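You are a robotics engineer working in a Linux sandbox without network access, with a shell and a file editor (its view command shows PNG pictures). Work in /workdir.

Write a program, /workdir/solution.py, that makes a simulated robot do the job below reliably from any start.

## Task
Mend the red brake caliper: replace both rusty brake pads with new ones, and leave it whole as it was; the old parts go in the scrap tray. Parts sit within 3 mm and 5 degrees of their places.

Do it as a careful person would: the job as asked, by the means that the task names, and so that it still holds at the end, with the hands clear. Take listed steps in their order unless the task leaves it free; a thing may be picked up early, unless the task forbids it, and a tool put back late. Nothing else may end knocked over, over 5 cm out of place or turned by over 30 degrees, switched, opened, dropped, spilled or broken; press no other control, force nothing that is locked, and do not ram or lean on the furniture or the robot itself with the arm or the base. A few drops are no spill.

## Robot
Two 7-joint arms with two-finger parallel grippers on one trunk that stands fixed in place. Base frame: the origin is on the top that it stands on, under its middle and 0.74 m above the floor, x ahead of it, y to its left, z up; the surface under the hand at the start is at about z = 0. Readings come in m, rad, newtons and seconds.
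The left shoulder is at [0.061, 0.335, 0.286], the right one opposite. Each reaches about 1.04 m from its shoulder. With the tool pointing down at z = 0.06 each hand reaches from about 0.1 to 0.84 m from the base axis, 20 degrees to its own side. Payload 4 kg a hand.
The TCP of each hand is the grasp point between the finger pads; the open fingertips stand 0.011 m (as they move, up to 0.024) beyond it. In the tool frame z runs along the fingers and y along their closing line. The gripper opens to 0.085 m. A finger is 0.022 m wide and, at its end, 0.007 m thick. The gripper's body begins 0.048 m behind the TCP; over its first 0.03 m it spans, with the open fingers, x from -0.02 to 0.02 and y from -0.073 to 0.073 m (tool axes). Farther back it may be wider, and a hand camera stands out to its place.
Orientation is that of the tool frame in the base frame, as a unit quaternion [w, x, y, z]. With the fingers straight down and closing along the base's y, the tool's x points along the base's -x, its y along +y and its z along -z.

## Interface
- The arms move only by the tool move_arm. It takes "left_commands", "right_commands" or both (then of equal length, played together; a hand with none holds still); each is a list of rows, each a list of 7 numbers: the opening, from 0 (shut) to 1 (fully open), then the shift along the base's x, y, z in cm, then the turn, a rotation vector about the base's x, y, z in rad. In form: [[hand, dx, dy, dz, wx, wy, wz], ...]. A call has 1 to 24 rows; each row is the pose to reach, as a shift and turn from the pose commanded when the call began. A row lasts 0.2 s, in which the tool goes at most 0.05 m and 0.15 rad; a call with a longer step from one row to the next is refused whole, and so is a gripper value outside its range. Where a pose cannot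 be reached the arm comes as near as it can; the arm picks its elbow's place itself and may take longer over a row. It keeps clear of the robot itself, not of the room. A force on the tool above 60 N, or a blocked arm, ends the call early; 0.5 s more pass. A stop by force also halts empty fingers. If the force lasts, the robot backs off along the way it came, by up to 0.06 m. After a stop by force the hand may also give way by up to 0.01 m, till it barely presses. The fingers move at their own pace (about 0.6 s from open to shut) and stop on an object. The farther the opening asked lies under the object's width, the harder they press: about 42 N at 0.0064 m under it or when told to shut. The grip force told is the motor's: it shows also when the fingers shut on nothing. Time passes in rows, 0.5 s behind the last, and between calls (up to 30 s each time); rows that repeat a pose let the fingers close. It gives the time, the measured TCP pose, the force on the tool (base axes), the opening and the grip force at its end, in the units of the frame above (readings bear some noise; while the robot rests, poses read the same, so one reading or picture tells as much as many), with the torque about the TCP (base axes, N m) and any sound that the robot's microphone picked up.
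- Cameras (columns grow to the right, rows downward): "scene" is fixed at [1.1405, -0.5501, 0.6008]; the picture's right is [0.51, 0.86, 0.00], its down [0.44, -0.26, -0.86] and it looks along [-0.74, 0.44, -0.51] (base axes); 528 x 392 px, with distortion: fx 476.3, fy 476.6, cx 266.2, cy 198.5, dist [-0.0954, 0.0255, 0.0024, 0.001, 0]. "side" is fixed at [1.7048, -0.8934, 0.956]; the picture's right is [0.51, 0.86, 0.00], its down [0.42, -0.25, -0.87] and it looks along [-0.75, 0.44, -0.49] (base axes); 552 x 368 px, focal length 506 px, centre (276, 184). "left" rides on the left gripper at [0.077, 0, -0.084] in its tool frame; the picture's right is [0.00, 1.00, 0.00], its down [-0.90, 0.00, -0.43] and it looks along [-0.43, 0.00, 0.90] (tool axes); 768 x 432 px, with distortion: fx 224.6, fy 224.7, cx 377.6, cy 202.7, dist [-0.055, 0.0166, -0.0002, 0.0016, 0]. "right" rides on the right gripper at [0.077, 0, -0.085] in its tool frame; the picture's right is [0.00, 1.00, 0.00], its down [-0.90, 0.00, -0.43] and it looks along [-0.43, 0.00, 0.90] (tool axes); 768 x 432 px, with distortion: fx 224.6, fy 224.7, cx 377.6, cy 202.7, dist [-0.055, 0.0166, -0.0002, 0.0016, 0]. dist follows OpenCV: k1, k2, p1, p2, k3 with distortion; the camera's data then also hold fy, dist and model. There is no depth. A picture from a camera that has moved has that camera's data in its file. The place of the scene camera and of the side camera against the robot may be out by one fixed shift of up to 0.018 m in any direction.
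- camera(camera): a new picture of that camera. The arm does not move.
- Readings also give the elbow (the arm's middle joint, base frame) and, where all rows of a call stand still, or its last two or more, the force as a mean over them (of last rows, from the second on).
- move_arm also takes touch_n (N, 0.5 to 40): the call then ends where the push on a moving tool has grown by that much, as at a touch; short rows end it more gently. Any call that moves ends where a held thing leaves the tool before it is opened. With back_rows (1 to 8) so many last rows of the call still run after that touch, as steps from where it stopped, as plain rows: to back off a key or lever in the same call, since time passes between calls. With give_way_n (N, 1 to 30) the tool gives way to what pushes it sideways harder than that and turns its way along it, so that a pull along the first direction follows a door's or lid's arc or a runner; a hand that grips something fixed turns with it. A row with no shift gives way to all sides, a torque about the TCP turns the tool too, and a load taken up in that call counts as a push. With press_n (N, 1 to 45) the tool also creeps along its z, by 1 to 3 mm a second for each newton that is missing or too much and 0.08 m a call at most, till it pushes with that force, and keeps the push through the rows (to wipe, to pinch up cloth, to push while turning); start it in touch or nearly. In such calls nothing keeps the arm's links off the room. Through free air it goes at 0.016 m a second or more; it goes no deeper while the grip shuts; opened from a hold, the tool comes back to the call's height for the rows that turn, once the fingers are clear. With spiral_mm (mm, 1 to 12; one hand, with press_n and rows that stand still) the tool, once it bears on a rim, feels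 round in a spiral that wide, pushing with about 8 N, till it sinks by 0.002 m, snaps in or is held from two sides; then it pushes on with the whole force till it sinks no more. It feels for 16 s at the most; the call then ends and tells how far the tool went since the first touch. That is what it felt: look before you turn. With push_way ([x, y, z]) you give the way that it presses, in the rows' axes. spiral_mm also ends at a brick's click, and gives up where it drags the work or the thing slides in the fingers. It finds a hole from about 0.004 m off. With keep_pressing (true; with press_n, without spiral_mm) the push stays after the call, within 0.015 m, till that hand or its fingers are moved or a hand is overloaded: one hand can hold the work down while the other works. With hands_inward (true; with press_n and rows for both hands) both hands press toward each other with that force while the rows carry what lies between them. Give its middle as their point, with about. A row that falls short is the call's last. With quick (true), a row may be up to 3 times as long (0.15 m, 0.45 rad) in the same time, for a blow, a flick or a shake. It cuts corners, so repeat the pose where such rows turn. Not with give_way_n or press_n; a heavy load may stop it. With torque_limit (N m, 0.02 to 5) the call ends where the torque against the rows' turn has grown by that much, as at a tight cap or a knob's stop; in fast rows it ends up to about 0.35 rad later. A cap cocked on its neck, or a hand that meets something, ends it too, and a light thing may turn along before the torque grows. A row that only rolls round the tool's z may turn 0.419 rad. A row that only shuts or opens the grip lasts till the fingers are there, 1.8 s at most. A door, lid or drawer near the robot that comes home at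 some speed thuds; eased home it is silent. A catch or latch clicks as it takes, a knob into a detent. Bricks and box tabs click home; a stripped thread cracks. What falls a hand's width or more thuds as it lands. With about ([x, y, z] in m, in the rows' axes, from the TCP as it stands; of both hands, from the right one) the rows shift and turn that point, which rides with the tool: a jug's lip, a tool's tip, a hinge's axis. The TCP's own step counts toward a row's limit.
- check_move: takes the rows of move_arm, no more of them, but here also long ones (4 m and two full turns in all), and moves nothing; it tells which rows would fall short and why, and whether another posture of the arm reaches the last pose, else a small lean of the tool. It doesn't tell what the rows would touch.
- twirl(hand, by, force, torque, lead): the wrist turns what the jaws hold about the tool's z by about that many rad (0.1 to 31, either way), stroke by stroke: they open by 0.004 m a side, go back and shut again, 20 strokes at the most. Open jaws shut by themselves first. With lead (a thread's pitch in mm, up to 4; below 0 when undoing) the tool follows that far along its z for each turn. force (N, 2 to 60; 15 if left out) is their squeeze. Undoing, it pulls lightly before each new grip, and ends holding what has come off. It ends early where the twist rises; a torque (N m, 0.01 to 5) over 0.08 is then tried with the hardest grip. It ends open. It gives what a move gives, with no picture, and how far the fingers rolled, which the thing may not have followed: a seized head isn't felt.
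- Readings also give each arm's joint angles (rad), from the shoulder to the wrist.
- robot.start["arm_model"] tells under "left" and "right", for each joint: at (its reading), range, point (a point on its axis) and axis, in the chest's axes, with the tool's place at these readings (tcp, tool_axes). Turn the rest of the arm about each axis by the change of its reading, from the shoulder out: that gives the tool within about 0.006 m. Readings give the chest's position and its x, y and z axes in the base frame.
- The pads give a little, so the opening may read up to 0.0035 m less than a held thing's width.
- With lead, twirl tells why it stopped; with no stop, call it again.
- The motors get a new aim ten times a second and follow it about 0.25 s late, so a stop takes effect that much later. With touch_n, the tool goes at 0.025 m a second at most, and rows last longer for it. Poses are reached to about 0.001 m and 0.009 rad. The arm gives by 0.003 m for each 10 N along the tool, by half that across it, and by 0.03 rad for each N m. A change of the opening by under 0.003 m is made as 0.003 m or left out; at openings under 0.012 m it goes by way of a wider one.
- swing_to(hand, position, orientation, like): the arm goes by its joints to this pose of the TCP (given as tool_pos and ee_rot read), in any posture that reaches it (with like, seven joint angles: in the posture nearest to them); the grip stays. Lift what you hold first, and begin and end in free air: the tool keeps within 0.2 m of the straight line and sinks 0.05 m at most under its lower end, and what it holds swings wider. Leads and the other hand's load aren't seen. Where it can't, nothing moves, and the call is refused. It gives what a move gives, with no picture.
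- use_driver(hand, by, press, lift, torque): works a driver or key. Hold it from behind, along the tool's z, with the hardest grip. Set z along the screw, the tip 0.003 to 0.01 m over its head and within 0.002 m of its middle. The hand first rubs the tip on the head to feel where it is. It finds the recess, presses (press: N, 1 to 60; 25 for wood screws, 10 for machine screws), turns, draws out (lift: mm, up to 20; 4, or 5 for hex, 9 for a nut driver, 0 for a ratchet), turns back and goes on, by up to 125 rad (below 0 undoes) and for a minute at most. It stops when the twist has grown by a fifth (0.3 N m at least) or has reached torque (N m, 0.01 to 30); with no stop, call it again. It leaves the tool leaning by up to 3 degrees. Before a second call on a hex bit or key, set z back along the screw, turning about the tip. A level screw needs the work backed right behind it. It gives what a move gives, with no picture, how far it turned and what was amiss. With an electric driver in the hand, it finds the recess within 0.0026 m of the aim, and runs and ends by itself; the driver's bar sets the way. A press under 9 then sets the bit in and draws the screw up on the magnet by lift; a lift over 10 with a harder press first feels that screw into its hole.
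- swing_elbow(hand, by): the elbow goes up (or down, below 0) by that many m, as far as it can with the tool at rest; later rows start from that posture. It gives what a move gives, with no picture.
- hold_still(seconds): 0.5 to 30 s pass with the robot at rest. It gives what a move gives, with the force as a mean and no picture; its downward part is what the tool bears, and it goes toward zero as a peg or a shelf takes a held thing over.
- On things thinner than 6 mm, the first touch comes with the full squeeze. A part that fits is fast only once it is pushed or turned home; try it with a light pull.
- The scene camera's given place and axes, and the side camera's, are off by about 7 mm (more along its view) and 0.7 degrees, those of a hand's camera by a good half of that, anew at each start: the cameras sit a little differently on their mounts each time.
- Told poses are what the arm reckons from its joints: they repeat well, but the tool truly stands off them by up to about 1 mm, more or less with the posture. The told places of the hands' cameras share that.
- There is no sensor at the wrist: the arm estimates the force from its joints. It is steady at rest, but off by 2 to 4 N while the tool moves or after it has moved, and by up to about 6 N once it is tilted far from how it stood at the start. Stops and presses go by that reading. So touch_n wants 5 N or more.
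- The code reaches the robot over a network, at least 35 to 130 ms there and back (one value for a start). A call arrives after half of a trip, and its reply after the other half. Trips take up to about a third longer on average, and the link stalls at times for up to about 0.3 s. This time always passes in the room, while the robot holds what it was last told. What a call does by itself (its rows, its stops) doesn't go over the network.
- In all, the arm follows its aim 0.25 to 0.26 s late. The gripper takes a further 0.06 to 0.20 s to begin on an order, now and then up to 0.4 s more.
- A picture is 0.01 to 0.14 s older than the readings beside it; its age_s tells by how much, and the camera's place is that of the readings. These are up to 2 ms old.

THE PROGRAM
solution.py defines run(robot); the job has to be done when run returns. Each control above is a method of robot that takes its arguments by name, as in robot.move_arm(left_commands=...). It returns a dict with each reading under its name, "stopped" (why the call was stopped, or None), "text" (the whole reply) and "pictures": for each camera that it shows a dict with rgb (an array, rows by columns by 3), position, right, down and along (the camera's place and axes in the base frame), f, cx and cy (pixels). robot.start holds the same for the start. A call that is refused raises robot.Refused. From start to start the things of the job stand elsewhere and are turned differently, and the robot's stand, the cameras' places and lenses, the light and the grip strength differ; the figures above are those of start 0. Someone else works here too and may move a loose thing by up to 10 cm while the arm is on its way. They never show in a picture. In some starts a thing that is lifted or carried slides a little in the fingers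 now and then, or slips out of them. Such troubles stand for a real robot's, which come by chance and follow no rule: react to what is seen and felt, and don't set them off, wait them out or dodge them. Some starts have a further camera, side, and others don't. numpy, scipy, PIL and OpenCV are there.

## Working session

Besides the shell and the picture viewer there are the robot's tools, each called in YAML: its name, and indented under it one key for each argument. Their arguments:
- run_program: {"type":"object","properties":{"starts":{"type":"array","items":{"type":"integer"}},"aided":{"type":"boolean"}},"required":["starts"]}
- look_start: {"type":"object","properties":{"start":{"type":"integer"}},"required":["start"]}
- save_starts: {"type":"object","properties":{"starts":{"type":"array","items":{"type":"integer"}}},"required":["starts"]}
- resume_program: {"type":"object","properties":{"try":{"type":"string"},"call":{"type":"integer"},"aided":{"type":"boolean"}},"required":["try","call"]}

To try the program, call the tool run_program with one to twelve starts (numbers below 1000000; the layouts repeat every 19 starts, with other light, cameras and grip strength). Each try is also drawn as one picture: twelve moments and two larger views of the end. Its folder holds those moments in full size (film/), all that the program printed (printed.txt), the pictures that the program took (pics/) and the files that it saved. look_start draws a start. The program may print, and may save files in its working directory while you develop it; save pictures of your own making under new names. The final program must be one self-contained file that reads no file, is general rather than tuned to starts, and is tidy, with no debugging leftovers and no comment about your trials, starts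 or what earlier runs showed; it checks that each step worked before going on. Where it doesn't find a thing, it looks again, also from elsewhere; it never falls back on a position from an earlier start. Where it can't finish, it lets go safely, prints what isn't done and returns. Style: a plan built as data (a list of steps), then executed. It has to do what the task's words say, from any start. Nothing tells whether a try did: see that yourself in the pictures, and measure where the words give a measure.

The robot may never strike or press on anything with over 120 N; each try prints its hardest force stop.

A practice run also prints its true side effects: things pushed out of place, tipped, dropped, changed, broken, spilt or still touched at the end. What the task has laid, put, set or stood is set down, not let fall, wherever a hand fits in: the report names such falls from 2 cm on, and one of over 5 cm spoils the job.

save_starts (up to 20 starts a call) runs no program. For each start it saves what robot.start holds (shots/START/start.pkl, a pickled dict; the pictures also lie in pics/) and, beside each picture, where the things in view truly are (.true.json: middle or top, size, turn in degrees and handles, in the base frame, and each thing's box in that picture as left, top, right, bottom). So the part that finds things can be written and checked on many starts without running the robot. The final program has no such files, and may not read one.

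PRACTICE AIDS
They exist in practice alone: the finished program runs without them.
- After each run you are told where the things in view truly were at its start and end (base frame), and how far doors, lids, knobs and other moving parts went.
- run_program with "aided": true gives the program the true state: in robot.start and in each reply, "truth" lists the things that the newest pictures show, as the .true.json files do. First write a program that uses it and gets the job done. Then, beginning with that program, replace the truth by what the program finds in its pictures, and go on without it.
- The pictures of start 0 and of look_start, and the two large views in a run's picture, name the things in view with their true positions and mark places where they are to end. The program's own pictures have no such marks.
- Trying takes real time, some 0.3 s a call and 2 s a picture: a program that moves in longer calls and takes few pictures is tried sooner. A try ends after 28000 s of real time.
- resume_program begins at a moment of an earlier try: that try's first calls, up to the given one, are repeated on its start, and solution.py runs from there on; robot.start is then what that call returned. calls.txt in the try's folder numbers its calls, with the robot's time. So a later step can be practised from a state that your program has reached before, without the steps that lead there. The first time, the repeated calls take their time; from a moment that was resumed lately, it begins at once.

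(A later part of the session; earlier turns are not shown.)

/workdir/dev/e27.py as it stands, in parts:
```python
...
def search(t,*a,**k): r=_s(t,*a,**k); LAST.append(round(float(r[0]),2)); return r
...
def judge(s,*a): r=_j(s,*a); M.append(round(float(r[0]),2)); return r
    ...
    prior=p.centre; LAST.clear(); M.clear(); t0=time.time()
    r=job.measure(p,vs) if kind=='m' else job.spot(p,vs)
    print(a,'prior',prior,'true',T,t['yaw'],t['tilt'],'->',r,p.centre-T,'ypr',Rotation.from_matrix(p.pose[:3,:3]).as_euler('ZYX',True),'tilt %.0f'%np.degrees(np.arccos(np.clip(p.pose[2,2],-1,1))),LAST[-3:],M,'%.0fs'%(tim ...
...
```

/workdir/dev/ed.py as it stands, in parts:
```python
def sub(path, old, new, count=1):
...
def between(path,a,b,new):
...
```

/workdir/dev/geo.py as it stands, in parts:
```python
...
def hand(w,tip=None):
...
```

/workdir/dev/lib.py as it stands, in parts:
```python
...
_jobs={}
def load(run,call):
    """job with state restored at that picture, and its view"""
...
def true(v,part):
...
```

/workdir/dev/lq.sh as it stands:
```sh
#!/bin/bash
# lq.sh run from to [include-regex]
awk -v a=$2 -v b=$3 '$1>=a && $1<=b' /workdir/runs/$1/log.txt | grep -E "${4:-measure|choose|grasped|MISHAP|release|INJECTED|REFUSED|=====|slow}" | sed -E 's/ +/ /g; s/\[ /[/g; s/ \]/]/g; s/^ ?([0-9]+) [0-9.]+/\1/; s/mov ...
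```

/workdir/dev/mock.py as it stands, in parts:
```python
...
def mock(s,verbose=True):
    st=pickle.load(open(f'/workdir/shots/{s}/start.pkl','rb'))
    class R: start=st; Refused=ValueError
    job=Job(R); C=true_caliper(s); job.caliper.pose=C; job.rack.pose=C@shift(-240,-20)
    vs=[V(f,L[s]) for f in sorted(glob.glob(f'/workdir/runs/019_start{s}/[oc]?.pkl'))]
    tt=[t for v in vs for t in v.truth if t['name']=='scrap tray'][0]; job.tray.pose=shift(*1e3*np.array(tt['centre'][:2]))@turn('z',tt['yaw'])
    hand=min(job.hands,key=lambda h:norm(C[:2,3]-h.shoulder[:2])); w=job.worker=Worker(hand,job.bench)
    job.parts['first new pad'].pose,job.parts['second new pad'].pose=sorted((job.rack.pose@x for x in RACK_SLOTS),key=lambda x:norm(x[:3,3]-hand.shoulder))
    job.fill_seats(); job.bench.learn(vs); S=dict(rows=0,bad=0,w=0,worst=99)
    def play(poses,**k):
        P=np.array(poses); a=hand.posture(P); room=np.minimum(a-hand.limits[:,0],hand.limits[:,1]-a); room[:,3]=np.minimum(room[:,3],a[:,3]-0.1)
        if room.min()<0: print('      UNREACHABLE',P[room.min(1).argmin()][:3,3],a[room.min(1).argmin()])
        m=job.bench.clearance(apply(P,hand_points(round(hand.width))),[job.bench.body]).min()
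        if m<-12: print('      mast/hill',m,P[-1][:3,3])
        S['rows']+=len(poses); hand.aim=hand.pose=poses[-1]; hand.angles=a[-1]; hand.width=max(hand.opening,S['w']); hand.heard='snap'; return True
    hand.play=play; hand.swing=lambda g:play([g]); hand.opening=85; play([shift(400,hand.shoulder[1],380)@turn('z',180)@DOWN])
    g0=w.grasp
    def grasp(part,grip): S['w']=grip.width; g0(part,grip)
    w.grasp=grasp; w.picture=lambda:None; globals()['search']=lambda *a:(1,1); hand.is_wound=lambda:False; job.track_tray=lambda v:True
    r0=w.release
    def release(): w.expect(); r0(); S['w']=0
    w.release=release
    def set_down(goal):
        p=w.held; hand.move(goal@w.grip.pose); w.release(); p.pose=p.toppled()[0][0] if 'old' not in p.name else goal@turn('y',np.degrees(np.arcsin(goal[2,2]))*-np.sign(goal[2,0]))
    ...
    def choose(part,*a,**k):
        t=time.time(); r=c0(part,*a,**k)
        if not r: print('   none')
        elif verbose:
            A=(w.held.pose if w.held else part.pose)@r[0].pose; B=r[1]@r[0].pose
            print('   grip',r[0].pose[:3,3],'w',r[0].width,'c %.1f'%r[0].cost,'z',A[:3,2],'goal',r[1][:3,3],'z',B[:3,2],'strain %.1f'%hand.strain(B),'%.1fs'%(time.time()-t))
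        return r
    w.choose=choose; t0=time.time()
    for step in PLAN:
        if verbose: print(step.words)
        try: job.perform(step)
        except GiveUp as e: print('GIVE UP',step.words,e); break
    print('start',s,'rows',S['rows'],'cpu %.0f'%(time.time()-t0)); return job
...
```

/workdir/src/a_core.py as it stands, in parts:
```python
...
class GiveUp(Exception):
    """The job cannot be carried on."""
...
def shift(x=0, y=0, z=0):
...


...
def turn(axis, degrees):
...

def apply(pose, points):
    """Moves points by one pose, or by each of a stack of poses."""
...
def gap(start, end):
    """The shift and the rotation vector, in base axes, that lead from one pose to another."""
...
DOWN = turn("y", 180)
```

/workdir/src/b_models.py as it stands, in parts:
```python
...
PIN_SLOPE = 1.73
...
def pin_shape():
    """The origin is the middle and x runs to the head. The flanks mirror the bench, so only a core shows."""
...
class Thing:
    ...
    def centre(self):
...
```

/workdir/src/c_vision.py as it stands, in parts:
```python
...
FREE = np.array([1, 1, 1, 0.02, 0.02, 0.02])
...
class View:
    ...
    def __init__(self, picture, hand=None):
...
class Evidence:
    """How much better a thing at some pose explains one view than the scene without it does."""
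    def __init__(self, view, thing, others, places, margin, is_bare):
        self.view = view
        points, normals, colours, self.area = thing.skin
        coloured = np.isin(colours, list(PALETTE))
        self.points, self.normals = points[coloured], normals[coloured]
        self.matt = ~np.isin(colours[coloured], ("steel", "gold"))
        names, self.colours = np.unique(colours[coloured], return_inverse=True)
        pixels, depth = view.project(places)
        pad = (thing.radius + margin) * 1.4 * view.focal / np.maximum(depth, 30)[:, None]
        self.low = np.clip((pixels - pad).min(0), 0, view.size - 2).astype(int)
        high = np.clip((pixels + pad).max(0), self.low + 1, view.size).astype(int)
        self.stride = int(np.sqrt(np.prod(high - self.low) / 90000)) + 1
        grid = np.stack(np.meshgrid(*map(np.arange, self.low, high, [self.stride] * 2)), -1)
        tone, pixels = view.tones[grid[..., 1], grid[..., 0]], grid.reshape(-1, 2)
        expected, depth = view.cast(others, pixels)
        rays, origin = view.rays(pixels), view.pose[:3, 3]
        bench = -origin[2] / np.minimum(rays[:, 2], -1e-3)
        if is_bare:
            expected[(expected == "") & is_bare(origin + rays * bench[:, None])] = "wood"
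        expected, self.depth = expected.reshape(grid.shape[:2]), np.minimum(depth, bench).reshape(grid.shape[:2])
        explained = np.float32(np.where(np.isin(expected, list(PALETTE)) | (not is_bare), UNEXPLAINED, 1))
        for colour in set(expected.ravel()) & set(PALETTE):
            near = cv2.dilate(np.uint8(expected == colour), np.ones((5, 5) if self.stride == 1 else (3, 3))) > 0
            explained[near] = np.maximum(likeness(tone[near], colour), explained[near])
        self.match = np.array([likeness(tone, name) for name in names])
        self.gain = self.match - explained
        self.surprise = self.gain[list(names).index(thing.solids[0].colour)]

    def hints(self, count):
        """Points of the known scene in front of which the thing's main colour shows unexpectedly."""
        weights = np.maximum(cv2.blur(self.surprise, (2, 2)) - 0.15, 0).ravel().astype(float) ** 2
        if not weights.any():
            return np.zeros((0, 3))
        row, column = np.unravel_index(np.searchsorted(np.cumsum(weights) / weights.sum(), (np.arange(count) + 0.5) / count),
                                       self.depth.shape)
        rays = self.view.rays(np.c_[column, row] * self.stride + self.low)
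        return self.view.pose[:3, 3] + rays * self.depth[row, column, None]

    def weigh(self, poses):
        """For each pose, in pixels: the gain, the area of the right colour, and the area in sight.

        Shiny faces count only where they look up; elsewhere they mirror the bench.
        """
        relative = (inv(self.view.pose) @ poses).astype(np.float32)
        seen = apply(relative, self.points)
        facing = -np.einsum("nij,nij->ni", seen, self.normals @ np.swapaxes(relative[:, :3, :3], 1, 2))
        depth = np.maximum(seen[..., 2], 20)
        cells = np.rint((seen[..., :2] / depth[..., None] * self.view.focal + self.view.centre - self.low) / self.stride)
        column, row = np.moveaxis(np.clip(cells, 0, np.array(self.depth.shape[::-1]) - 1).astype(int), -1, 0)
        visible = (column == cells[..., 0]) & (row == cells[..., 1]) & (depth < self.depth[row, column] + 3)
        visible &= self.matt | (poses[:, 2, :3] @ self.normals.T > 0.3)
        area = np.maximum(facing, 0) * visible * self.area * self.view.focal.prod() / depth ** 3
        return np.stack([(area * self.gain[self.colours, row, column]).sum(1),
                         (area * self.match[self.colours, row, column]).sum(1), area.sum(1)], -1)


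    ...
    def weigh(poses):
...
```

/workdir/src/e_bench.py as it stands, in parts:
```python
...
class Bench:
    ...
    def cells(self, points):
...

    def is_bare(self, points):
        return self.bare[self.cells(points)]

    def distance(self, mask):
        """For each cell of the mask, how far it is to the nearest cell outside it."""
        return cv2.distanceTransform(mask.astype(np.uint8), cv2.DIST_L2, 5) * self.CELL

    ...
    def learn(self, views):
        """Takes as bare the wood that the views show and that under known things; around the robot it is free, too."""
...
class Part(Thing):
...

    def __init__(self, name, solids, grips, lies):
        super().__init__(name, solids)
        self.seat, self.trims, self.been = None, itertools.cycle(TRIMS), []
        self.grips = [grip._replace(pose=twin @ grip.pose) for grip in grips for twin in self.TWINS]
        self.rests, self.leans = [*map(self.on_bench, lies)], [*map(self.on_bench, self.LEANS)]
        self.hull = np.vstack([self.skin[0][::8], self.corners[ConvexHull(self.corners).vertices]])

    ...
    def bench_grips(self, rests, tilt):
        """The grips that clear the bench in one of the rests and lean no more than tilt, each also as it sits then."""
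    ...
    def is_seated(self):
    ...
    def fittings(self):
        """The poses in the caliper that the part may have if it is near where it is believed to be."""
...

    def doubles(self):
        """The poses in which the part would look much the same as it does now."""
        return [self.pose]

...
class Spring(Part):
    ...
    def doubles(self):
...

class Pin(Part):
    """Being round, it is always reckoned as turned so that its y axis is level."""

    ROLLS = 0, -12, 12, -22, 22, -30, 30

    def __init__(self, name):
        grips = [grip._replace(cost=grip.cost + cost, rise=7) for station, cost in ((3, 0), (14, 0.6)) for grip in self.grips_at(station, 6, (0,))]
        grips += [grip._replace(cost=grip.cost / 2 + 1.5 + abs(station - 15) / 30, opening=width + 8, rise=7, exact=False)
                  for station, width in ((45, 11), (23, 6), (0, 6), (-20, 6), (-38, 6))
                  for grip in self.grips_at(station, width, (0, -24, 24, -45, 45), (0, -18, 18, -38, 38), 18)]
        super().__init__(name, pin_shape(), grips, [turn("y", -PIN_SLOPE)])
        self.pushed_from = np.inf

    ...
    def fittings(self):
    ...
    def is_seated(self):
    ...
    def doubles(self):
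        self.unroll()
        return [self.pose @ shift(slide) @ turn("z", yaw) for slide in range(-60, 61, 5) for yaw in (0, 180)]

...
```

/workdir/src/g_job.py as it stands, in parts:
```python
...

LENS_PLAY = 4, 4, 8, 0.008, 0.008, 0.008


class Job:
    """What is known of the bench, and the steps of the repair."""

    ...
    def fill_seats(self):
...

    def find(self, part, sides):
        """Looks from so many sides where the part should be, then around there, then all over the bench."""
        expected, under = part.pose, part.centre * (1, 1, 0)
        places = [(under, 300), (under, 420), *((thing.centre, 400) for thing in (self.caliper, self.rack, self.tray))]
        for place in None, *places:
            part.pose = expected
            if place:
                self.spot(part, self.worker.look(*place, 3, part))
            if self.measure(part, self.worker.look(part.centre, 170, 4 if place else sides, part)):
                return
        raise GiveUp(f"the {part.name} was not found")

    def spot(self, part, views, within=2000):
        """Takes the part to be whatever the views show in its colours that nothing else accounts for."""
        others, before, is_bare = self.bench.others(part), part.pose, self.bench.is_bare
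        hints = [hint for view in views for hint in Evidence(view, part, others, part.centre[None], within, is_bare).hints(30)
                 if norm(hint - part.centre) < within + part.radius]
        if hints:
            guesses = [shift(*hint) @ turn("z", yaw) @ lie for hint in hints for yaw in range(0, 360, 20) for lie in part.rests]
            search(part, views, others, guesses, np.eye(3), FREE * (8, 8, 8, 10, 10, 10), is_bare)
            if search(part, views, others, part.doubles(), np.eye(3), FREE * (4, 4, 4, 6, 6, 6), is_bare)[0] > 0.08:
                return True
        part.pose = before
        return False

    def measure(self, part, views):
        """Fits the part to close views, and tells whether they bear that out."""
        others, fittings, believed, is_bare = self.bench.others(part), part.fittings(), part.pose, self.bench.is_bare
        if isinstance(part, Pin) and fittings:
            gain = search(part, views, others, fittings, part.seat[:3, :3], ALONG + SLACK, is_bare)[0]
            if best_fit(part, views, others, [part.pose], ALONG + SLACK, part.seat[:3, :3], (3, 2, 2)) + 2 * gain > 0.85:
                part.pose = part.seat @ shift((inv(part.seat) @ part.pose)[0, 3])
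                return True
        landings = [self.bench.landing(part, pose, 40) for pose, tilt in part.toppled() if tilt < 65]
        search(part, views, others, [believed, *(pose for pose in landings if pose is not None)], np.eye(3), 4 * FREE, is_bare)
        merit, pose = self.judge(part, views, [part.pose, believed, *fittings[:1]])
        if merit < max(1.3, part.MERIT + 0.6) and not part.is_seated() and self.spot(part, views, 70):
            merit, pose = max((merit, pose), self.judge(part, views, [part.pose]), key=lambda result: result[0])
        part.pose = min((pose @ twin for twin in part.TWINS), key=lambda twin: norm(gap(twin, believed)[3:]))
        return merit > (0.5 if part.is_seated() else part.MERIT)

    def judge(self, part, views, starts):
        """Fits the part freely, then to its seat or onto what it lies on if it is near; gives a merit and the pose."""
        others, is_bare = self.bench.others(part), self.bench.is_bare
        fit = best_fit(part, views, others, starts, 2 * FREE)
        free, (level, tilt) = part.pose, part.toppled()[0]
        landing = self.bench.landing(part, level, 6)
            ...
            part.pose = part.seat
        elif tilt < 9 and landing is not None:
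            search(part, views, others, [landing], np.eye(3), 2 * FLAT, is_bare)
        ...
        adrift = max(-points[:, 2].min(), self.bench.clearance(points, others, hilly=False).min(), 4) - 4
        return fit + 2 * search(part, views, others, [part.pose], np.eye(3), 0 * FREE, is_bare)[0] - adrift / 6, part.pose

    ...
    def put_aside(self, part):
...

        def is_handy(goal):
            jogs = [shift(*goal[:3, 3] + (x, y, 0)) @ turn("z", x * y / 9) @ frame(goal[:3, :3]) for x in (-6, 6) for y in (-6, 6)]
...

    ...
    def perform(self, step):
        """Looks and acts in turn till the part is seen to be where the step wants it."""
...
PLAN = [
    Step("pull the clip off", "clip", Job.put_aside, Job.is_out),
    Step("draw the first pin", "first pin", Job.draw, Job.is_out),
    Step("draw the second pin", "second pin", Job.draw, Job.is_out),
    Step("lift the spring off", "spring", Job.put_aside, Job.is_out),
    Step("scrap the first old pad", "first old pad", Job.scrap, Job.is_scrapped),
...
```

View /tmp/m.png

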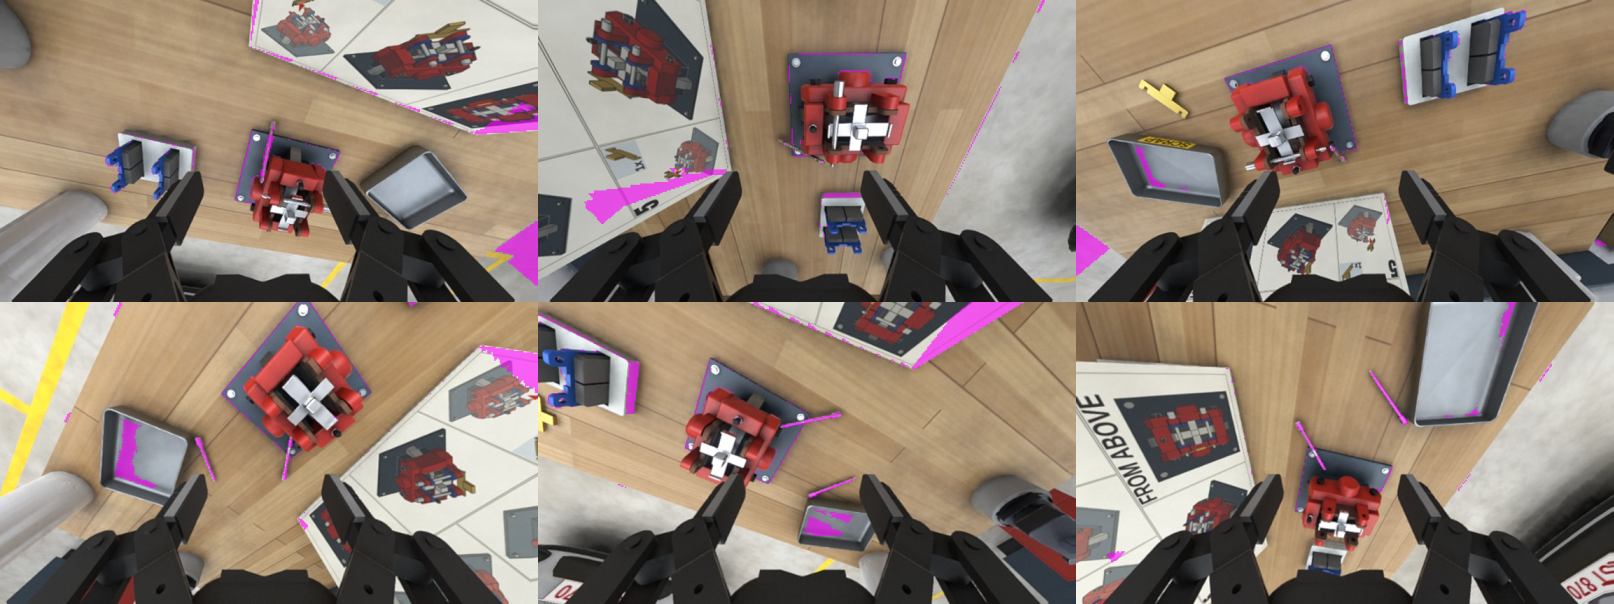

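```bash
cd /workdir && cat > /tmp/p.py <<'E'
exec(open('/workdir/dev/ed.py').read())
sub('src/c_vision.py','''expected[(expected == "") & is_bare(origin + rays * bench[:, None])] = "wood"''','''expected[(expected == "") & is_bare(origin + rays * bench[:, None], origin)] = "wood"''')
between('src/e_bench.py','    def is_bare(self, points):','    def distance(self, mask):','''    def is_bare(self, points, camera):
        """Whether the points lie on bare wood, with no hill between them and the camera."""
        ways = np.linspace(points, camera, 12)[1:-2]
        return self.bare[self.cells(points)] & np.all(ways[..., 2] >= self.hills[self.cells(ways)], 0)

''')
between('src/e_bench.py','''    def doubles(self):
        return [self.pose @ shift(z=7)''','class Pin(Part):','\n')
sub('src/e_bench.py','''        super().__init__(name, pin_shape(), grips, [turn("y", -PIN_SLOPE)])''','''        super().__init__(name, pin_shape(), grips, [turn("y", -PIN_SLOPE)])''')
sub('src/e_bench.py','''    ROLLS = 0, -12, 12, -22, 22, -30, 30
''','''    LEANS = [turn("y", slope) for slope in (-25, 25, -50, 50)]
    ROLLS = 0, -12, 12, -22, 22, -30, 30
''')
between('src/g_job.py','    def find(self, part, sides):','    def measure(self, part, views):','''    def find(self, part, sides):
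        """Looks from so many sides where the part should be, then around there, then all over the bench."""
        expected, under, look = part.pose, part.centre * (1, 1, 0), self.worker.look
        if self.measure(part, look(part.centre, 170, sides, part)):
            return
        elsewhere = [(thing.centre, 400, 2000) for thing in (self.caliper, self.rack, self.tray)]
        for place, distance, within in (under, 280, 170), (under, 420, 2000), *elsewhere:
            part.pose, views = expected, look(place, distance, 3, part)
            hints = self.hints(part, views, within)
            for _ in range(3):
                if self.spot(part, views, hints, part.rests + part.leans):
                    hints = hints[norm((hints - part.centre)[:, :2], axis=1) > part.radius]
                    if self.measure(part, look(part.centre, 170, 4, part)):
                        return
        raise GiveUp(f"the {part.name} was not found")

    def hints(self, part, views, within):
        """Places around the part where the views show its colour, and nothing else accounts for that."""
        evidence = (Evidence(view, part, self.bench.others(part), part.centre[None], within, self.bench.is_bare) for view in views)
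        hints = 8 * np.unique(np.rint(np.reshape([hint for e in evidence for hint in e.hints(60)], (-1, 3)) / 8), axis=0)
        return hints[norm((hints - part.centre)[:, :2], axis=1) < within + part.radius]

    def spot(self, part, views, hints, lies):
        """Puts the part where it best explains the views, at one of the hints; tells whether it explains anything."""
        others, is_bare = self.bench.others(part), self.bench.is_bare
        guesses = [shift(*hint) @ turn("z", yaw) @ lie for hint in hints for yaw in range(0, 360, 20) for lie in lies]
        if guesses:
            search(part, views, others, guesses, np.eye(3), FREE * (8, 8, 8, 10, 10, 10), is_bare)
            return search(part, views, others, part.doubles(), np.eye(3), FREE * (4, 4, 4, 6, 6, 6), is_bare)[0] > 0.08

''')
sub('src/g_job.py','''        if merit < max(1.3, part.MERIT + 0.6) and not part.is_seated() and self.spot(part, views, 70):
            merit, pose = max((merit, pose), self.judge(part, views, [part.pose]), key=lambda result: result[0])
''','''        if merit < max(1.3, part.MERIT + 0.6) and not part.is_seated():
            part.pose = believed
            hints = self.hints(part, views, 70)
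            rivals = [self.judge(part, views, [part.pose]) for lie in part.rests + part.leans if self.spot(part, views, hints, [lie])]
            merit, pose = max([(merit, pose), *rivals], key=lambda result: result[0])
''')
E
python3 /tmp/p.py && sed -i 's/else job.spot(p,vs)/else job.spot(p,vs,job.hints(p,vs,170 if kind=="s" else 2000),p.rests+p.leans)/' dev/e27.py && sed -n '/^class Spring/,/^class Pin/p' src/e_bench.py | tail -6 | cut -c1-100 && (python3 dev/e27.py "133:first pin:m:141,143,145,147" "133:first pin:s:150,152,154" "139:second pin:m:262,264,266,268" "139:second pin:s:271,273,275" "139:second pin:S:282,285,287" 144:spring:m:427,429 144:spring:m:445,447,449,451 144:spring:m:536,538,540,542 2>&1 | cut -c1-250)
```

```text
Traceback (most recent call last):
  File "/tmp/p.py", line 2, in <module>
    sub('src/c_vision.py','''expected[(expected == "") & is_bare(origin + rays * bench[:, None])] = "wood"''','''expected[(expected == "") & is_bare(origin + rays * bench[:, None], origin)] = "wood"''')
    ~~~^^^^^^^^^^^^^^^^^^^^^^^^^^^^^^^^^^^^^^^^^^^^^^^^^^^^^^^^^^^^^^^^^^^^^^^^^^^^^^^^^^^^^^^^^^^^^^^^^^^^^^^^^^^^^^^^^^^^^^^^^^^^^^^^^^^^^^^^^^^^^^^^^^^^^^^^^^^^^^^^^^^^^^^^^^^^^^^^^^^^^^^^^^^^^^^^^^^
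  File "<string>", line 2, in sub
FileNotFoundError: [Errno 2] No such file or directory: '/workdir/src/src/c_vision.py'
```

```bash
cd /workdir && cat dev/ed.py; sed -i "s#'src/#'#g" /tmp/p.py; python3 /tmp/p.py && sed -i 's/else job.spot(p,vs)/else job.spot(p,vs,job.hints(p,vs,170 if kind=="s" else 2000),p.rests+p.leans)/' dev/e27.py && sed -n '/^class Spring/,/^class Pin/p' src/e_bench.py | tail -6 | cut -c1-100 && (python3 dev/e27.py "133:first pin:m:141,143,145,147" "133:first pin:s:150,152,154" "139:second pin:m:262,264,266,268" "139:second pin:s:271,273,275" "139:second pin:S:282,285,287" 144:spring:m:427,429 144:spring:m:445,447,449,451 144:spring:m:536,538,540,542 2>&1 | cut -c1-250)
```

```text
def sub(path, old, new, count=1):
    path='/workdir/src/'+path; s=open(path).read()
    assert old in s, (path, old[:60])
    open(path,'w').write(s.replace(old,new) if count==0 else s.replace(old,new,count))
def between(path,a,b,new):
    path='/workdir/src/'+path; s=open(path).read(); i=s.index(a); j=s.index(b,i)
    open(path,'w').write(s[:i]+new+s[j:])
        grips += [Grip(reach_for((0, 0, 8), turn("y", lean), yaw, 12), 71, 83, 5, 2.5, False) for le
        grips += [Grip(reach_for((0, 24, 7.5), turn("x", lean), yaw, 17), 16, 28, 3, 3.5, False) for
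        super().__init__(name, spring_shape(), grips, [np.eye(4), turn("y", 180), turn("y", 143.3)])


class Pin(Part):
133:first pin:m:141,143,145,147 prior [411.6 -69.5 108.2] true [417. -65.  41.] -75.0 137 -> False [ -30.7 -103.6  -39.2] ypr [-88.4   1.3  -5.1] tilt 5 [0.17, 0.12, 0.07] [-0.41, 0.69, -9.1, -0.83, -0.67] 21s
133:first pin:s:150,152,154 prior [411.6 -69.5 108.2] true [417. -65.  41.] -75.0 137 -> True [ 39.  -95.4 246.2] ypr [-154.4   54.5   10.8] tilt 55 [0.49, 0.43] [] 3s
139:second pin:m:262,264,266,268 prior [427.7 106.9 151.3] true [326. 162.   4.] 147.0 88 -> True [-1.1 -0.6  0.3] ypr [54.3 -1.7 -0. ] tilt 2 [0.19, 0.2, 0.15] [-5.99, 2.1, 2.09, 1.66, 0.55, 0.49] 17s
139:second pin:s:271,273,275 prior [427.7 106.9 151.3] true [326. 162.   4.] 147.0 88 -> True [-1.5  0.2 -1.3] ypr [54.9 -2.1 -0.6] tilt 2 [0.5, 0.54] [] 3s
139:second pin:S:282,285,287 prior [427.7 106.9 151.3] true [326. 162.   4.] 147.0 88 -> True [-67.7 131.4  60.9] ypr [-153.4  -32.9  -11.4] tilt 35 [0.36, 0.36] [] 3s
144:spring:m:427,429 prior [ 739.4 -267.1   19.4] true [ 740. -268.   12.] 113.0 180 -> True [-0.4  0.2 -0.8] ypr [ 112.7   -0.  -180. ] tilt 180 [0.51, 0.53, 0.53] [0.81, 1.69, 1.88, 2.15, 1.74, 0.78] 5s
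144:spring:m:445,447,449,451 prior [ 741.3 -268.5   20.2] true [ 736. -258.   12.] 113.0 180 -> True [-0.1  0.5 -0.7] ypr [-67.2   0.  180. ] tilt 180 [0.53, 0.54, 0.54] [1.19, 0.91, 2.1, 2.09, 1.23, 1.12] 11s
144:spring:m:536,538,540,542 prior [ 736.7 -260.1   45.8] true [ 743. -259.   13.] 112.0 142 -> True [ 0.  -1.1  0.4] ypr [ 112.1  -36.7 -180. ] tilt 143 [0.31, 0.3, 0.26] [0.91, 0.84, 0.41, 1.5, 0.82, 0.82] 10s
```

```bash
cd /workdir && cat > /tmp/p.py <<'E'
exec(open('/workdir/dev/ed.py').read())
sub('c_vision.py','''np.maximum(cv2.blur(self.surprise, (2, 2)) - 0.15, 0)''','''np.maximum(np.minimum(cv2.blur(self.surprise, (2, 2)), self.surprise) - 0.15, 0)''')
sub('e_bench.py','''    LEANS = [turn("y", slope) for slope in (-25, 25, -50, 50)]
''','')
sub('e_bench.py','''        return [self.pose @ shift(slide) @ turn("z", yaw) for slide in range(-60, 61, 5) for yaw in (0, 180)]''',
'''        return [self.pose @ shift(slide) @ turn("z", yaw) @ turn("y", slope)
                for slide in range(-60, 61, 5) for yaw in (0, 180) for slope in range(-40, 41, 20)]''')
sub('g_job.py','part.rests + part.leans','part.rests',0)
E
python3 /tmp/p.py && sed -i 's/p.rests+p.leans/p.rests/' dev/e27.py && grep -n "leans" src/g_job.py | cut -c1-120; (python3 dev/e27.py "133:first pin:m:141,143,145,147" "133:first pin:s:150,152,154" "139:second pin:m:262,264,266,268" "139:second pin:s:271,273,275" "139:second pin:S:282,285,287" 144:spring:m:427,429 144:spring:m:445,447,449,451 144:spring:m:536,538,540,542 2>&1 | cut -c1-250)
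```

```text
233:        righting = [grip for grip, _ in part.bench_grips([ready, *part.leans], 50)]
234:        stages = [(fitting, ready), *((part.grips[:8], rest) for rest in part.leans + [ready] * bool(part.leans)),
133:first pin:m:141,143,145,147 prior [411.6 -69.5 108.2] true [417. -65.  41.] -75.0 137 -> False [ -2.1 -19.4  28.9] ypr [ 69.8 -10.    0. ] tilt 10 [0.13, 0.15, 0.12] [-0.41, -2.29] 9s
133:first pin:s:150,152,154 prior [411.6 -69.5 108.2] true [417. -65.  41.] -75.0 137 -> False [117.  -92.8 -24. ] ypr [-83.8  -4.3   2.4] tilt 5 [0.08, 0.06] [] 3s
139:second pin:m:262,264,266,268 prior [427.7 106.9 151.3] true [326. 162.   4.] 147.0 88 -> True [-1.1 -0.6  0.4] ypr [54.3 -1.7  0. ] tilt 2 [0.54, 0.52, 0.52] [-5.99, 2.08] 6s
139:second pin:s:271,273,275 prior [427.7 106.9 151.3] true [326. 162.   4.] 147.0 88 -> True [-0.7  1.1 -1.6] ypr [54.3 -1.9 -1.4] tilt 2 [0.51, 0.53] [] 2s
139:second pin:S:282,285,287 prior [427.7 106.9 151.3] true [326. 162.   4.] 147.0 88 -> True [-0.8  1.3 -1.8] ypr [55.1 -2.  -0.6] tilt 2 [0.42, 0.46] [] 2s
144:spring:m:427,429 prior [ 739.4 -267.1   19.4] true [ 740. -268.   12.] 113.0 180 -> True [ 0.5  0.8 -0. ] ypr [111.6  -2.1 169.2] tilt 169 [0.51, 0.51, 0.53] [0.81, 1.64, 1.9, 1.71] 3s
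144:spring:m:445,447,449,451 prior [ 741.3 -268.5   20.2] true [ 736. -258.   12.] 113.0 180 -> True [-0.1  0.5 -0.7] ypr [-67.2   0.  180. ] tilt 180 [0.55, 0.55, 0.55] [1.19, 1.34, 2.1, 2.09] 7s
144:spring:m:536,538,540,542 prior [ 736.7 -260.1   45.8] true [ 743. -259.   13.] 112.0 142 -> True [ 0.  -1.1  0.3] ypr [ 112.   -36.7 -180. ] tilt 143 [0.33, 0.28, 0.28] [0.91, -0.72, 1.5, 1.5] 7s
```

```bash
cd /workdir && cp -r src /tmp/src_a && cat > /tmp/p.py <<'E'
exec(open('/workdir/dev/ed.py').read())
sub('c_vision.py','''        visible &= self.matt | (poses[:, 2, :3] @ self.normals.T > 0.3)''','''        visible &= self.matt | (seen @ self.view.pose[2, :3] + 2 * facing * (poses[:, 2, :3] @ self.normals.T) > 0)''')
sub('c_vision.py','''Shiny faces count only where they look up; elsewhere they mirror the bench.''','''Shiny faces do not count where they mirror the bench.''')
sub('g_job.py','elif tilt < 9 and','elif tilt < 15 and')
E
python3 /tmp/p.py; (python3 dev/e27.py "133:first pin:m:141,143,145,147" "133:first pin:s:150,152,154" "139:second pin:m:262,264,266,268" "139:second pin:s:271,273,275"  144:spring:m:427,429  144:spring:m:536,538,540,542 2>&1 | cut -c1-250); cat > dev/e29.py <<'E'
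exec(open('/workdir/dev/lib.py').read())
np.set_printoptions(precision=2)
run='028_start133'; 
for cs in ([141,143,145,147],[150,152,154]):
    vs=[load(run,x)[1] for x in cs]; job=load(run,cs[0])[0]; p=job.parts['first pin']; T=np.array([417,-65,41.]); o=job.bench.others(p)
    print('hints',np.sort(norm((job.hints(p,vs,70)-T)[:,:2],axis=1))[:8])
    G=[shift(*T)@turn('z',y)@turn('y',47) for y in range(0,360,5)]
    print(search(p,vs,o,G,np.eye(3),FREE*(1,1,1,2,2,2),job.bench.is_bare),p.centre,p.pose[:3,0])
    print([Evidence(v,p,o,T[None],10,job.bench.is_bare).weigh(p.pose[None]) for v in vs])
    print(job.judge(p,vs,[p.pose]))
E
python3 dev/e29.py
```

```text
133:first pin:m:141,143,145,147 prior [411.6 -69.5 108.2] true [417. -65.  41.] -75.0 137 -> False [-30.1 -94.3 -39. ] ypr [-88.   -0.8   6.4] tilt 6 [0.16, 0.02, 0.04] [-1.33, 0.75] 9s
133:first pin:s:150,152,154 prior [411.6 -69.5 108.2] true [417. -65.  41.] -75.0 137 -> True [114.5 -69.7 -33.8] ypr [-86.3 -18.1 -12.9] tilt 22 [0.18, 0.11] [] 3s
139:second pin:m:262,264,266,268 prior [427.7 106.9 151.3] true [326. 162.   4.] 147.0 88 -> True [-1.1 -0.6  0.3] ypr [54.3 -1.7  0. ] tilt 2 [0.55, 0.53, 0.52] [-6.35, 2.1] 7s
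139:second pin:s:271,273,275 prior [427.7 106.9 151.3] true [326. 162.   4.] 147.0 88 -> True [-1.7  0.6 -2.2] ypr [54.6 -3.1  4.1] tilt 5 [0.51, 0.54] [] 3s
144:spring:m:427,429 prior [ 739.4 -267.1   19.4] true [ 740. -268.   12.] 113.0 180 -> True [-0.4  0.2 -0.8] ypr [112.7  -0.  180. ] tilt 180 [0.54, 0.55, 0.54] [0.81, 0.82, 2.15, 2.15] 4s
144:spring:m:536,538,540,542 prior [ 736.7 -260.1   45.8] true [ 743. -259.   13.] 112.0 142 -> True [ 0.  -1.   0.1] ypr [ 112.   -36.7 -180. ] tilt 143 [0.47, 0.39, 0.39] [0.88, -0.76, 1.71, 1.71] 8s
hints [ 1.41  7.07  9.9  12.73 15.03 15.03 16.55 16.55]
(np.float64(0.26612520690076497), np.float64(0.6437852339720445)) [416.79 -64.98  40.89] [ 0.02  0.68 -0.74]
[array([[ 37.14, 101.26, 156.22]]), array([[ 61.47, 148.84, 217.81]]), array([[14.13, 25.55, 28.53]]), array([[ 7.83, 16.04, 20.53]])]
(np.float64(1.0511923378086285), array([[  0.01,  -1.  ,   0.02, 417.01],
       [  0.69,   0.02,   0.72, -64.09],
       [ -0.72,  -0.  ,   0.69,  40.42],
       [  0.  ,   0.  ,   0.  ,   1.  ]]))
hints [ 1.41  7.07  9.06  9.9  11.4  16.55 23.02 23.02]
(np.float64(0.267545666437788), np.float64(0.6364198821077094)) [417.22 -65.22  40.37] [ 0.01  0.67 -0.74]
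[array([[ 87.27, 185.96, 245.14]]), array([[ 2.35, 20.29, 43.16]]), array([[-1.27,  3.9 , 11.9 ]])]
(np.float64(1.2130898908874028), array([[  0.01,  -1.  ,   0.01, 417.06],
       [  0.69,   0.01,   0.73, -64.03],
       [ -0.73,   0.  ,   0.69,  41.24],
       [  0.  ,   0.  ,   0.  ,   1.  ]]))
```

```bash
cd /workdir && cat > /tmp/p.py <<'E'
exec(open('/workdir/dev/ed.py').read())
between('c_vision.py','    def hints(self, count):','    def weigh(self, poses):','''    def hints(self, count):
        """Points of the known scene in front of which the thing's main colour shows unexpectedly, each with its ray."""
        weights = np.maximum(np.minimum(cv2.blur(self.surprise, (2, 2)), self.surprise) - 0.15, 0).ravel().astype(float) ** 2
        cells = np.searchsorted(np.cumsum(weights), weights.sum() * np.arange(0.5, count) / count) if weights.any() else []
        row, column = np.unravel_index(np.int32(cells), self.depth.shape)
        rays = self.view.rays(np.c_[column, row] * self.stride + self.low)
        return np.c_[self.view.pose[:3, 3] + rays * self.depth[row, column, None], rays / rays[:, 2:]]

''')
between('g_job.py','    def hints(self, part, views, within):','    def measure(self, part, views):','''    def hints(self, part, views, within):
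        """Places around the part where the views show its colour, and nothing else accounts for that."""
        evidence = (Evidence(view, part, self.bench.others(part), part.centre[None], within, self.bench.is_bare) for view in views)
        hints = np.vstack([np.zeros((0, 6)), *(e.hints(60) for e in evidence)])
        hints = hints[np.unique(np.rint(hints[:, :3] / 8), axis=0, return_index=True)[1]]
        return hints[norm(hints[:, :2] - part.centre[:2], axis=1) < within + part.radius]

    def spot(self, part, views, hints, lie):
        """Puts the part where it best explains the views, lying so at one of the hints; gives what that gains."""
        others, is_bare, height = self.bench.others(part), self.bench.is_bare, apply(lie, part.middle)[2]
        guesses = [shift(*place) @ turn("z", yaw) @ lie for place in hints[:, :3] + hints[:, 3:] * (height, height, 0)
                   for yaw in range(0, 360, 20)]
        if guesses:
            search(part, views, others, guesses, np.eye(3), FREE * (8, 8, 8, 10, 10, 10), is_bare)
            return search(part, views, others, part.doubles(), np.eye(3), FREE * (4, 4, 4, 6, 6, 6), is_bare)[0] > 0.08

''')
sub('e_bench.py','''    ROLLS = 0, -12, 12, -22, 22, -30, 30
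''','''    LEANS = turn("y", -45), turn("y", 45)
    ROLLS = 0, -12, 12, -22, 22, -30, 30
''')
sub('g_job.py','for lie in part.rests if self.spot(part, views, hints, [lie])]','for lie in part.rests + part.leans if self.spot(part, views, hints, lie)]')
E
python3 /tmp/p.py; sed -i 's/else job.spot(p,vs,job.hints(p,vs,170 if kind=="s" else 2000),p.rests)/else far(job,p,vs,170 if kind=="s" else 2000)/; s/^ims=\[\]/def far(job,p,vs,within):\n    h=job.hints(p,vs,within); R=[job.judge(p,vs,[p.pose]) for lie in p.rests+p.leans if job.spot(p,vs,h,lie)]\n    if R: p.pose=max(R,key=lambda r:r[0])[1]\n    return bool(R)\nims=[]/' dev/e27.py;  (python3 dev/e27.py "133:first pin:m:141,143,145,147" "133:first pin:s:150,152,154" "139:second pin:m:262,264,266,268" "139:second pin:s:271,273,275" "139:second pin:S:282,285,287"  144:spring:m:427,429  144:spring:m:536,538,540,542 2>&1 | cut -c1-250)
```

```text
133:first pin:m:141,143,145,147 prior [411.6 -69.5 108.2] true [417. -65.  41.] -75.0 137 -> True [-0.   0.7 -0.6] ypr [88.8 46.5 -0. ] tilt 46 [0.23, 0.27, 0.22] [-1.33, -1.22, 1.05, 1.06] 15s
133:first pin:s:150,152,154 prior [411.6 -69.5 108.2] true [417. -65.  41.] -75.0 137 -> True [  3.7 -12.  -20.4] ypr [91.7 36.3  0. ] tilt 36 [0.31, 0.28, 0.17] [-0.92, -1.7, -1.12] 8s
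139:second pin:m:262,264,266,268 prior [427.7 106.9 151.3] true [326. 162.   4.] 147.0 88 -> True [-1.1 -0.6  0.2] ypr [54.3 -1.7 -0. ] tilt 2 [0.39, 0.18, 0.12] [-6.35, 2.1, 1.72, -2.28] 11s
139:second pin:s:271,273,275 prior [427.7 106.9 151.3] true [326. 162.   4.] 147.0 88 -> True [-0.9 -0.5  0.3] ypr [54.3 -1.7  0. ] tilt 2 [0.17, 0.19, 0.14] [1.99, 0.59, 0.55] 6s
139:second pin:S:282,285,287 prior [427.7 106.9 151.3] true [326. 162.   4.] 147.0 88 -> True [-1.1 -0.4  0.3] ypr [54.5 -1.7  0. ] tilt 2 [0.35, 0.37, 0.32] [2.05, -3.04, 0.34] 6s
144:spring:m:427,429 prior [ 739.4 -267.1   19.4] true [ 740. -268.   12.] 113.0 180 -> True [-0.4  0.2 -0.8] ypr [ 112.7   -0.  -180. ] tilt 180 [0.52, 0.53, 0.53] [0.81, 0.67, 2.16, 2.15, 0.65, 0.95] 5s
144:spring:m:536,538,540,542 prior [ 736.7 -260.1   45.8] true [ 743. -259.   13.] 112.0 142 -> True [ 0.  -1.   0.2] ypr [ 112.1  -36.7 -180. ] tilt 143 [0.1, 0.1, 0.09] [0.88, 1.18, -0.38, 1.72, 1.16, 0.36] 10s
```

```bash
cd /workdir && cat > /tmp/p.py <<'E'
exec(open('/workdir/dev/ed.py').read())
between('g_job.py','    def spot(self, part, views, hints, lie):','    def measure(self, part, views):','''    def spot(self, part, views, hints):
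        """The merit and the pose of the part where it best explains the views, lying in some way at one of the hints."""
        others, is_bare, results = self.bench.others(part), self.bench.is_bare, [Sight(-np.inf, part.pose)]
        for lie in part.lies if len(hints) else ():
            places = hints[:, :3] + hints[:, 3:] * (1, 1, 0) * apply(lie, part.middle)[2]
            guesses = [shift(*place) @ turn("z", yaw) @ lie for place in places for yaw in range(0, 360, 20)]
            search(part, views, others, guesses, np.eye(3), FREE * (8, 8, 8, 10, 10, 10), is_bare)
            if search(part, views, others, part.doubles(), np.eye(3), FREE * (4, 4, 4, 6, 6, 6), is_bare)[0] > 0.08:
                results.append(self.judge(part, views, [part.pose]))
        return max(results, key=lambda result: result.merit)

''')
sub('g_job.py','''            for _ in range(3):
                if self.spot(part, views, hints, part.rests):
                    hints = hints[norm((hints - part.centre)[:, :2], axis=1) > part.radius]
                    if self.measure(part, look(part.centre, 170, 4, part)):
                        return
''','''            for _ in range(3):
                merit, part.pose = self.spot(part, views, hints)
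                if merit == -np.inf:
                    break
                hints = hints[norm(hints[:, :2] - part.centre[:2], axis=1) > part.radius]
                if self.measure(part, look(part.centre, 170, 4, part)):
                    return
''')
between('g_job.py','''        merit, pose = self.judge(part, views, [part.pose, believed''','''        return merit > (0.5''','''        sight = self.judge(part, views, [part.pose, believed, *fittings[:1]])
        if sight.merit < max(1.3, part.MERIT + 0.6) and not part.is_seated():
            part.pose = believed
            sight = max(sight, self.spot(part, views, self.hints(part, views, 70)), key=lambda result: result.merit)
        part.pose = min((sight.pose @ twin for twin in part.TWINS), key=lambda twin: norm(gap(twin, believed)[3:]))
''')
sub('g_job.py','return merit > (0.5','return sight.merit > (0.5')
sub('g_job.py','''        return fit + 2 * search(part, views, others, [part.pose], np.eye(3), 0 * FREE, is_bare)[0] - adrift / 6, part.pose''',
'''        gain = search(part, views, others, [part.pose], np.eye(3), 0 * FREE, is_bare)[0]
        return Sight(fit + 2 * gain - adrift / 6, part.pose)''')
sub('g_job.py','''; gives a merit and the pose."""''','''."""''')
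sub('g_job.py','''LENS_PLAY = 4, 4, 8, 0.008, 0.008, 0.008
''','''LENS_PLAY = 4, 4, 8, 0.008, 0.008, 0.008

# How well the pictures bear out a pose.
Sight = namedtuple("Sight", "merit pose")
''')
between('g_job.py','''        righting = [grip for grip, _ in''','''        def is_handy''','''        righting = [grip for grip, _ in part.bench_grips([ready, *part.leans], 50)]
        stages = (fitting, ready), *itertools.product((righting, part.grips[:60]), part.lies)

''')
sub('e_bench.py','''        self.rests, self.leans = [*map(self.on_bench, lies)], [*map(self.on_bench, self.LEANS)]
''','''        self.rests, self.leans = [*map(self.on_bench, rests)], [*map(self.on_bench, self.LEANS)]
        self.lies = self.rests[:1] + self.leans + self.rests[1:]
''')
sub('e_bench.py','def __init__(self, name, solids, grips, lies):','def __init__(self, name, solids, grips, rests):')
E
python3 /tmp/p.py
python3 - <<'E'
s=open('/workdir/dev/mock.py').read()
i=s.index("job.fill_seats(); job.bench.learn(vs); S="); j=s.index("    for step in PLAN:")
body=s[i:j].replace("job.fill_seats(); job.bench.learn(vs); ","").replace("hand.opening=85; play([shift(400,hand.shoulder[1],380)@turn('z',180)@DOWN])","hand.opening=85")
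open('/workdir/dev/mock2.py','w').write('''# run:part:step:calls -> measures the part, then plays the step with ideal physics
exec(open('/workdir/dev/lib.py').read())
np.set_printoptions(precision=1,suppress=True,linewidth=190)
_search=search
def mock(job,steps,verbose=True):
    w=job.worker; hand=w.hand
    '''+body+'''    for step in steps:
        print(step.words)
        try: job.perform(step)
        except GiveUp as e: print('GIVE UP',step.words,e); break
    print('cpu %.0f'%(time.time()-t0))
_rec=Job.recover
def recover(j):
    print('   MISHAP',sys.exc_info()[1]); j.n=getattr(j,'n',0)+1
    if j.n>2: raise GiveUp('mock')
    _rec(j)
Job.recover=recover
for a in sys.argv[1:]:
    run,name,ks,cs=a.split(':')[:4]; run=run if '_' in run else '028_start'+run; cs=[int(c) for c in cs.split(',')]; _jobs.clear(); search=_search
    vs=[load(run,x)[1] for x in cs]; job=load(run,cs[0])[0]; p=job.parts[name]; job.worker.held=None
    ok=job.measure(p,vs); t=true(vs[0],p); print('##',a,ok,p.centre,'err',t and p.centre-1e3*np.array(t['centre']),'ypr',Rotation.from_matrix(p.pose[:3,:3]).as_euler('ZYX',True))
    mock(job,[PLAN[int(k)] for k in ks.split(',')])
''')
E
for x in "139 440 470" "141 750 790" "148 630 665" "147 650 690"; do set -- $x; dev/lq.sh 028_start$1 $2 $3 "measure|=====" | head -3; ls runs/028_start$1/v | sed 's/.pkl//; s/^0*//' | awk -v a=$2 -v b=$3 '$1>=a&&$1<=b' | tr '\n' ' '; echo; grep "=====" runs/028_start$1/log.txt | awk -v a=$2 '$1<=a' | tail -1; done
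```

```text
441 ! [507 134 159] [0.7 -1.2 -0.1] stopped in row 1 (left hand): the held thing left the tool; the commanded pose is now the meas
452 measure old pad True [511 131 89] ypr [-2.5 -3. -46] seat [3.2 -27 26] err [0. -0.9 -1.] ty -3.0 tilt 47
466 measure old pad True [511 131 89] ypr [-2.9 -2.8 -47] seat [3. -27 26] err [0. -0.9 -0.8] ty -3.0 tilt 47
446 448 450 452 455 460 462 464 466 469 
 422  899.5 ===== scrap the first old pad cpu 96.37 pics 85
766 measure pin True [697 162 4.4] ypr [81 -1.7 0.] err [0.9 -0.4 0.4] ty -9.0 tilt 88
777 measure pin True [697 162 4.2] ypr [81 -1.7 0.] err [0.5 -0.5 0.2] ty -9.0 tilt 88
788 measure pin True [697 162 4.2] ypr [81 -1.7 0.] err [0.5 -0.6 0.2] ty -9.0 tilt 88
760 762 764 766 771 773 775 777 782 784 786 788 
 733 1457.6 ===== push the second pin home cpu 105.71 pics 117
638 ! [140 -140 118] [0.2 -0.4 1.2] stopped in row 3 (right hand): the held thing left the tool; the commanded pose is now the mea
649 measure pin True [130 -150 81] ypr [-101 16 0.] seat [79 -7.3 -14] err [0.5 0.4 -0.6] ty 135 tilt 107
662 measure pin True [130 -150 81] ypr [-101 16 0.] seat [79 -7.4 -14] err [0.4 0.4 -0.6] ty 135 tilt 107
643 645 647 649 654 657 659 662 
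 606 1286.9 ===== push the first pin home cpu 91.51 pics 100
659 measure pin True [470 -107 95] ypr [0.2 0. 0.] seat [-0.1 -0. 0.] err [-0.1 0.5 -0.1] ty -90 tilt 90
659 ===== snap the clip on cpu 94 pics 99
665 measure clip True [781 -40 1.6] ypr [75 88 -164] err [-0.9 -0.2 -1.4] ty -121 tilt 90
653 655 657 659 662 665 669 688 690 
 519 1061.3 ===== push the second pin home cpu 73.00 pics 77
```

```bash
cd /workdir && (timeout 500 python3 -u dev/mock2.py "139:first old pad:4:446,448,450,452" "141:second pin:10:760,762,764,766" "148:first pin:9:643,645,647,649" 147:clip:11:662,665 > /tmp/a.txt 2>&1 &  timeout 500 python3 -u dev/mock2.py 144:spring:8:427,429 144:spring:8:536,538,540,542 "133:first pin:1:141,143,145,147" > /tmp/b.txt 2>&1; wait); cat /tmp/a.txt /tmp/b.txt | uniq -c | sed -E 's/ +/ /g' | cut -c1-170
```

```text
 1 ## 139:first old pad:4:446,448,450,452 True [511. 131.1 89. ] err [ 0. -0.9 -1. ] ypr [ -2.5 -2.9 -46.7]
 1 scrap the first old pad
 1 grip [ 2.5 -33.5 73.8] w 5 c 3.0 z [ 0. -0.4 -0.9] goal [196. 224. 14.] z [-0.7 0.1 -0.7] strain 0.0 0.9s
 1 cpu 1
 1 ## 141:second pin:10:760,762,764,766 True [698. 162.6 4.3] err [ 1. -0.4 0.3] ypr [81.6 -1.7 0. ]
 1 push the second pin home
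 8 none
 1 MISHAP there is no way to move the second pin
 8 none
 1 MISHAP there is no way to move the second pin
 8 none
 1 MISHAP there is no way to move the second pin
 1 GIVE UP push the second pin home mock
 1 cpu 53
 1 ## 148:first pin:9:643,645,647,649 True [ 130.5 -150.5 81.5] err [ 0.5 0.5 -0.5] ypr [-101.1 16.3 0. ]
 1 push the first pin home
 1 none
 1 grip [11.9 0. 14.2] w 6 c 3.5 z [-0.1 -0.4 -0.9] goal [ 259.8 -199.9 4.4] z [-0.6 0.2 -0.8] strain 0.0 5.3s
 1 grip [-1.2 -0. 23.4] w 6 c 1.3 z [-0.3 0.1 -1. ] goal [ 137.8 -168.7 96. ] z [-0.2 -0.3 -0.9] strain 0.0 0.1s
 1 grip [68. 7.3 16.6] w 0 c 1.7 z [-0.5 -0. -0.9] goal [ 137.8 -117.7 96. ] z [-0.5 -0. -0.9] strain 0.2 0.0s
 1 cpu 7
 1 ## 147:clip:11:662,665 True [781.1 -40.2 1.6] err [-0.9 -0.2 -1.4] ypr [ 75. 88.7 -164.5]
 1 snap the clip on
 2 none
 1 grip [-25.4 -0.1 21.2] w 20 c 0.4 z [ 0.4 0.6 -0.7] goal [720. -80. 3.] z [ 0. 0.7 -0.7] strain 0.0 0.7s
 2 none
 1 grip [-23.4 0. 21.4] w 20 c 0.4 z [-0. 0.7 -0.7] goal [680. -60. 3.] z [ 0.2 0.7 -0.7] strain 0.0 0.6s
 1 none
 1 ## 144:spring:8:427,429 True [ 739.6 -267.8 11.2] err [-0.4 0.2 -0.8] ypr [ 112.7 -0. -180. ]
 1 put the spring back
 6 none
 1 grip [ 8.5 -0. -0.5] w 71 c 2.5 z [ 0.3 -0.7 -0.7] goal [726.5 41.7 22.2] z [ 0.1 0. -1. ] strain 0.0 75.0s
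 3 none
 1 grip [11.6 0. 4.9] w 71 c 2.5 z [ 0.6 0.2 -0.8] goal [ 673.8 -261.7 12.7] z [ 0.9 0.2 -0.3] strain 0.0 2.5s
 1 grip [ 0. 0. 34.] w 14 c 0.5 z [-0. -0. -1.] goal [ 469.4 -135.3 84. ] z [-0. -0. -1.] strain 0.0 0.0s
 1 cpu 401
 1 ## 144:spring:8:536,538,540,542 True [ 743. -260. 13.2] err [ 0. -1. 0.2] ypr [ 112.1 -36.7 -180. ]
 1 put the spring back
 3 none
 1 grip [12.2 -0. 4.1] w 71 c 2.5 z [ 0.2 -0.6 -0.8] goal [ 673.8 -261.7 12.7] z [ 0.9 0.2 -0.3] strain 0.0 1.3s
 1 grip [ 0. 0. 34.] w 14 c 0.5 z [-0. -0. -1.] goal [ 469.4 -135.3 84. ] z [-0. -0. -1.] strain 0.0 0.0s
 1 cpu 10
 1 ## 133:first pin:1:141,143,145,147 True [417. -64.3 40.4] err [-0. 0.7 -0.6] ypr [88.8 46.5 -0. ]
 1 draw the first pin
 1 grip [11.9 0. 14.2] w 6 c 3.2 z [-0. -0.1 -1. ] goal [ 340. -200.2 4.4] z [-0. -0.6 -0.8] strain 0.0 2.6s
 1 cpu 4
```

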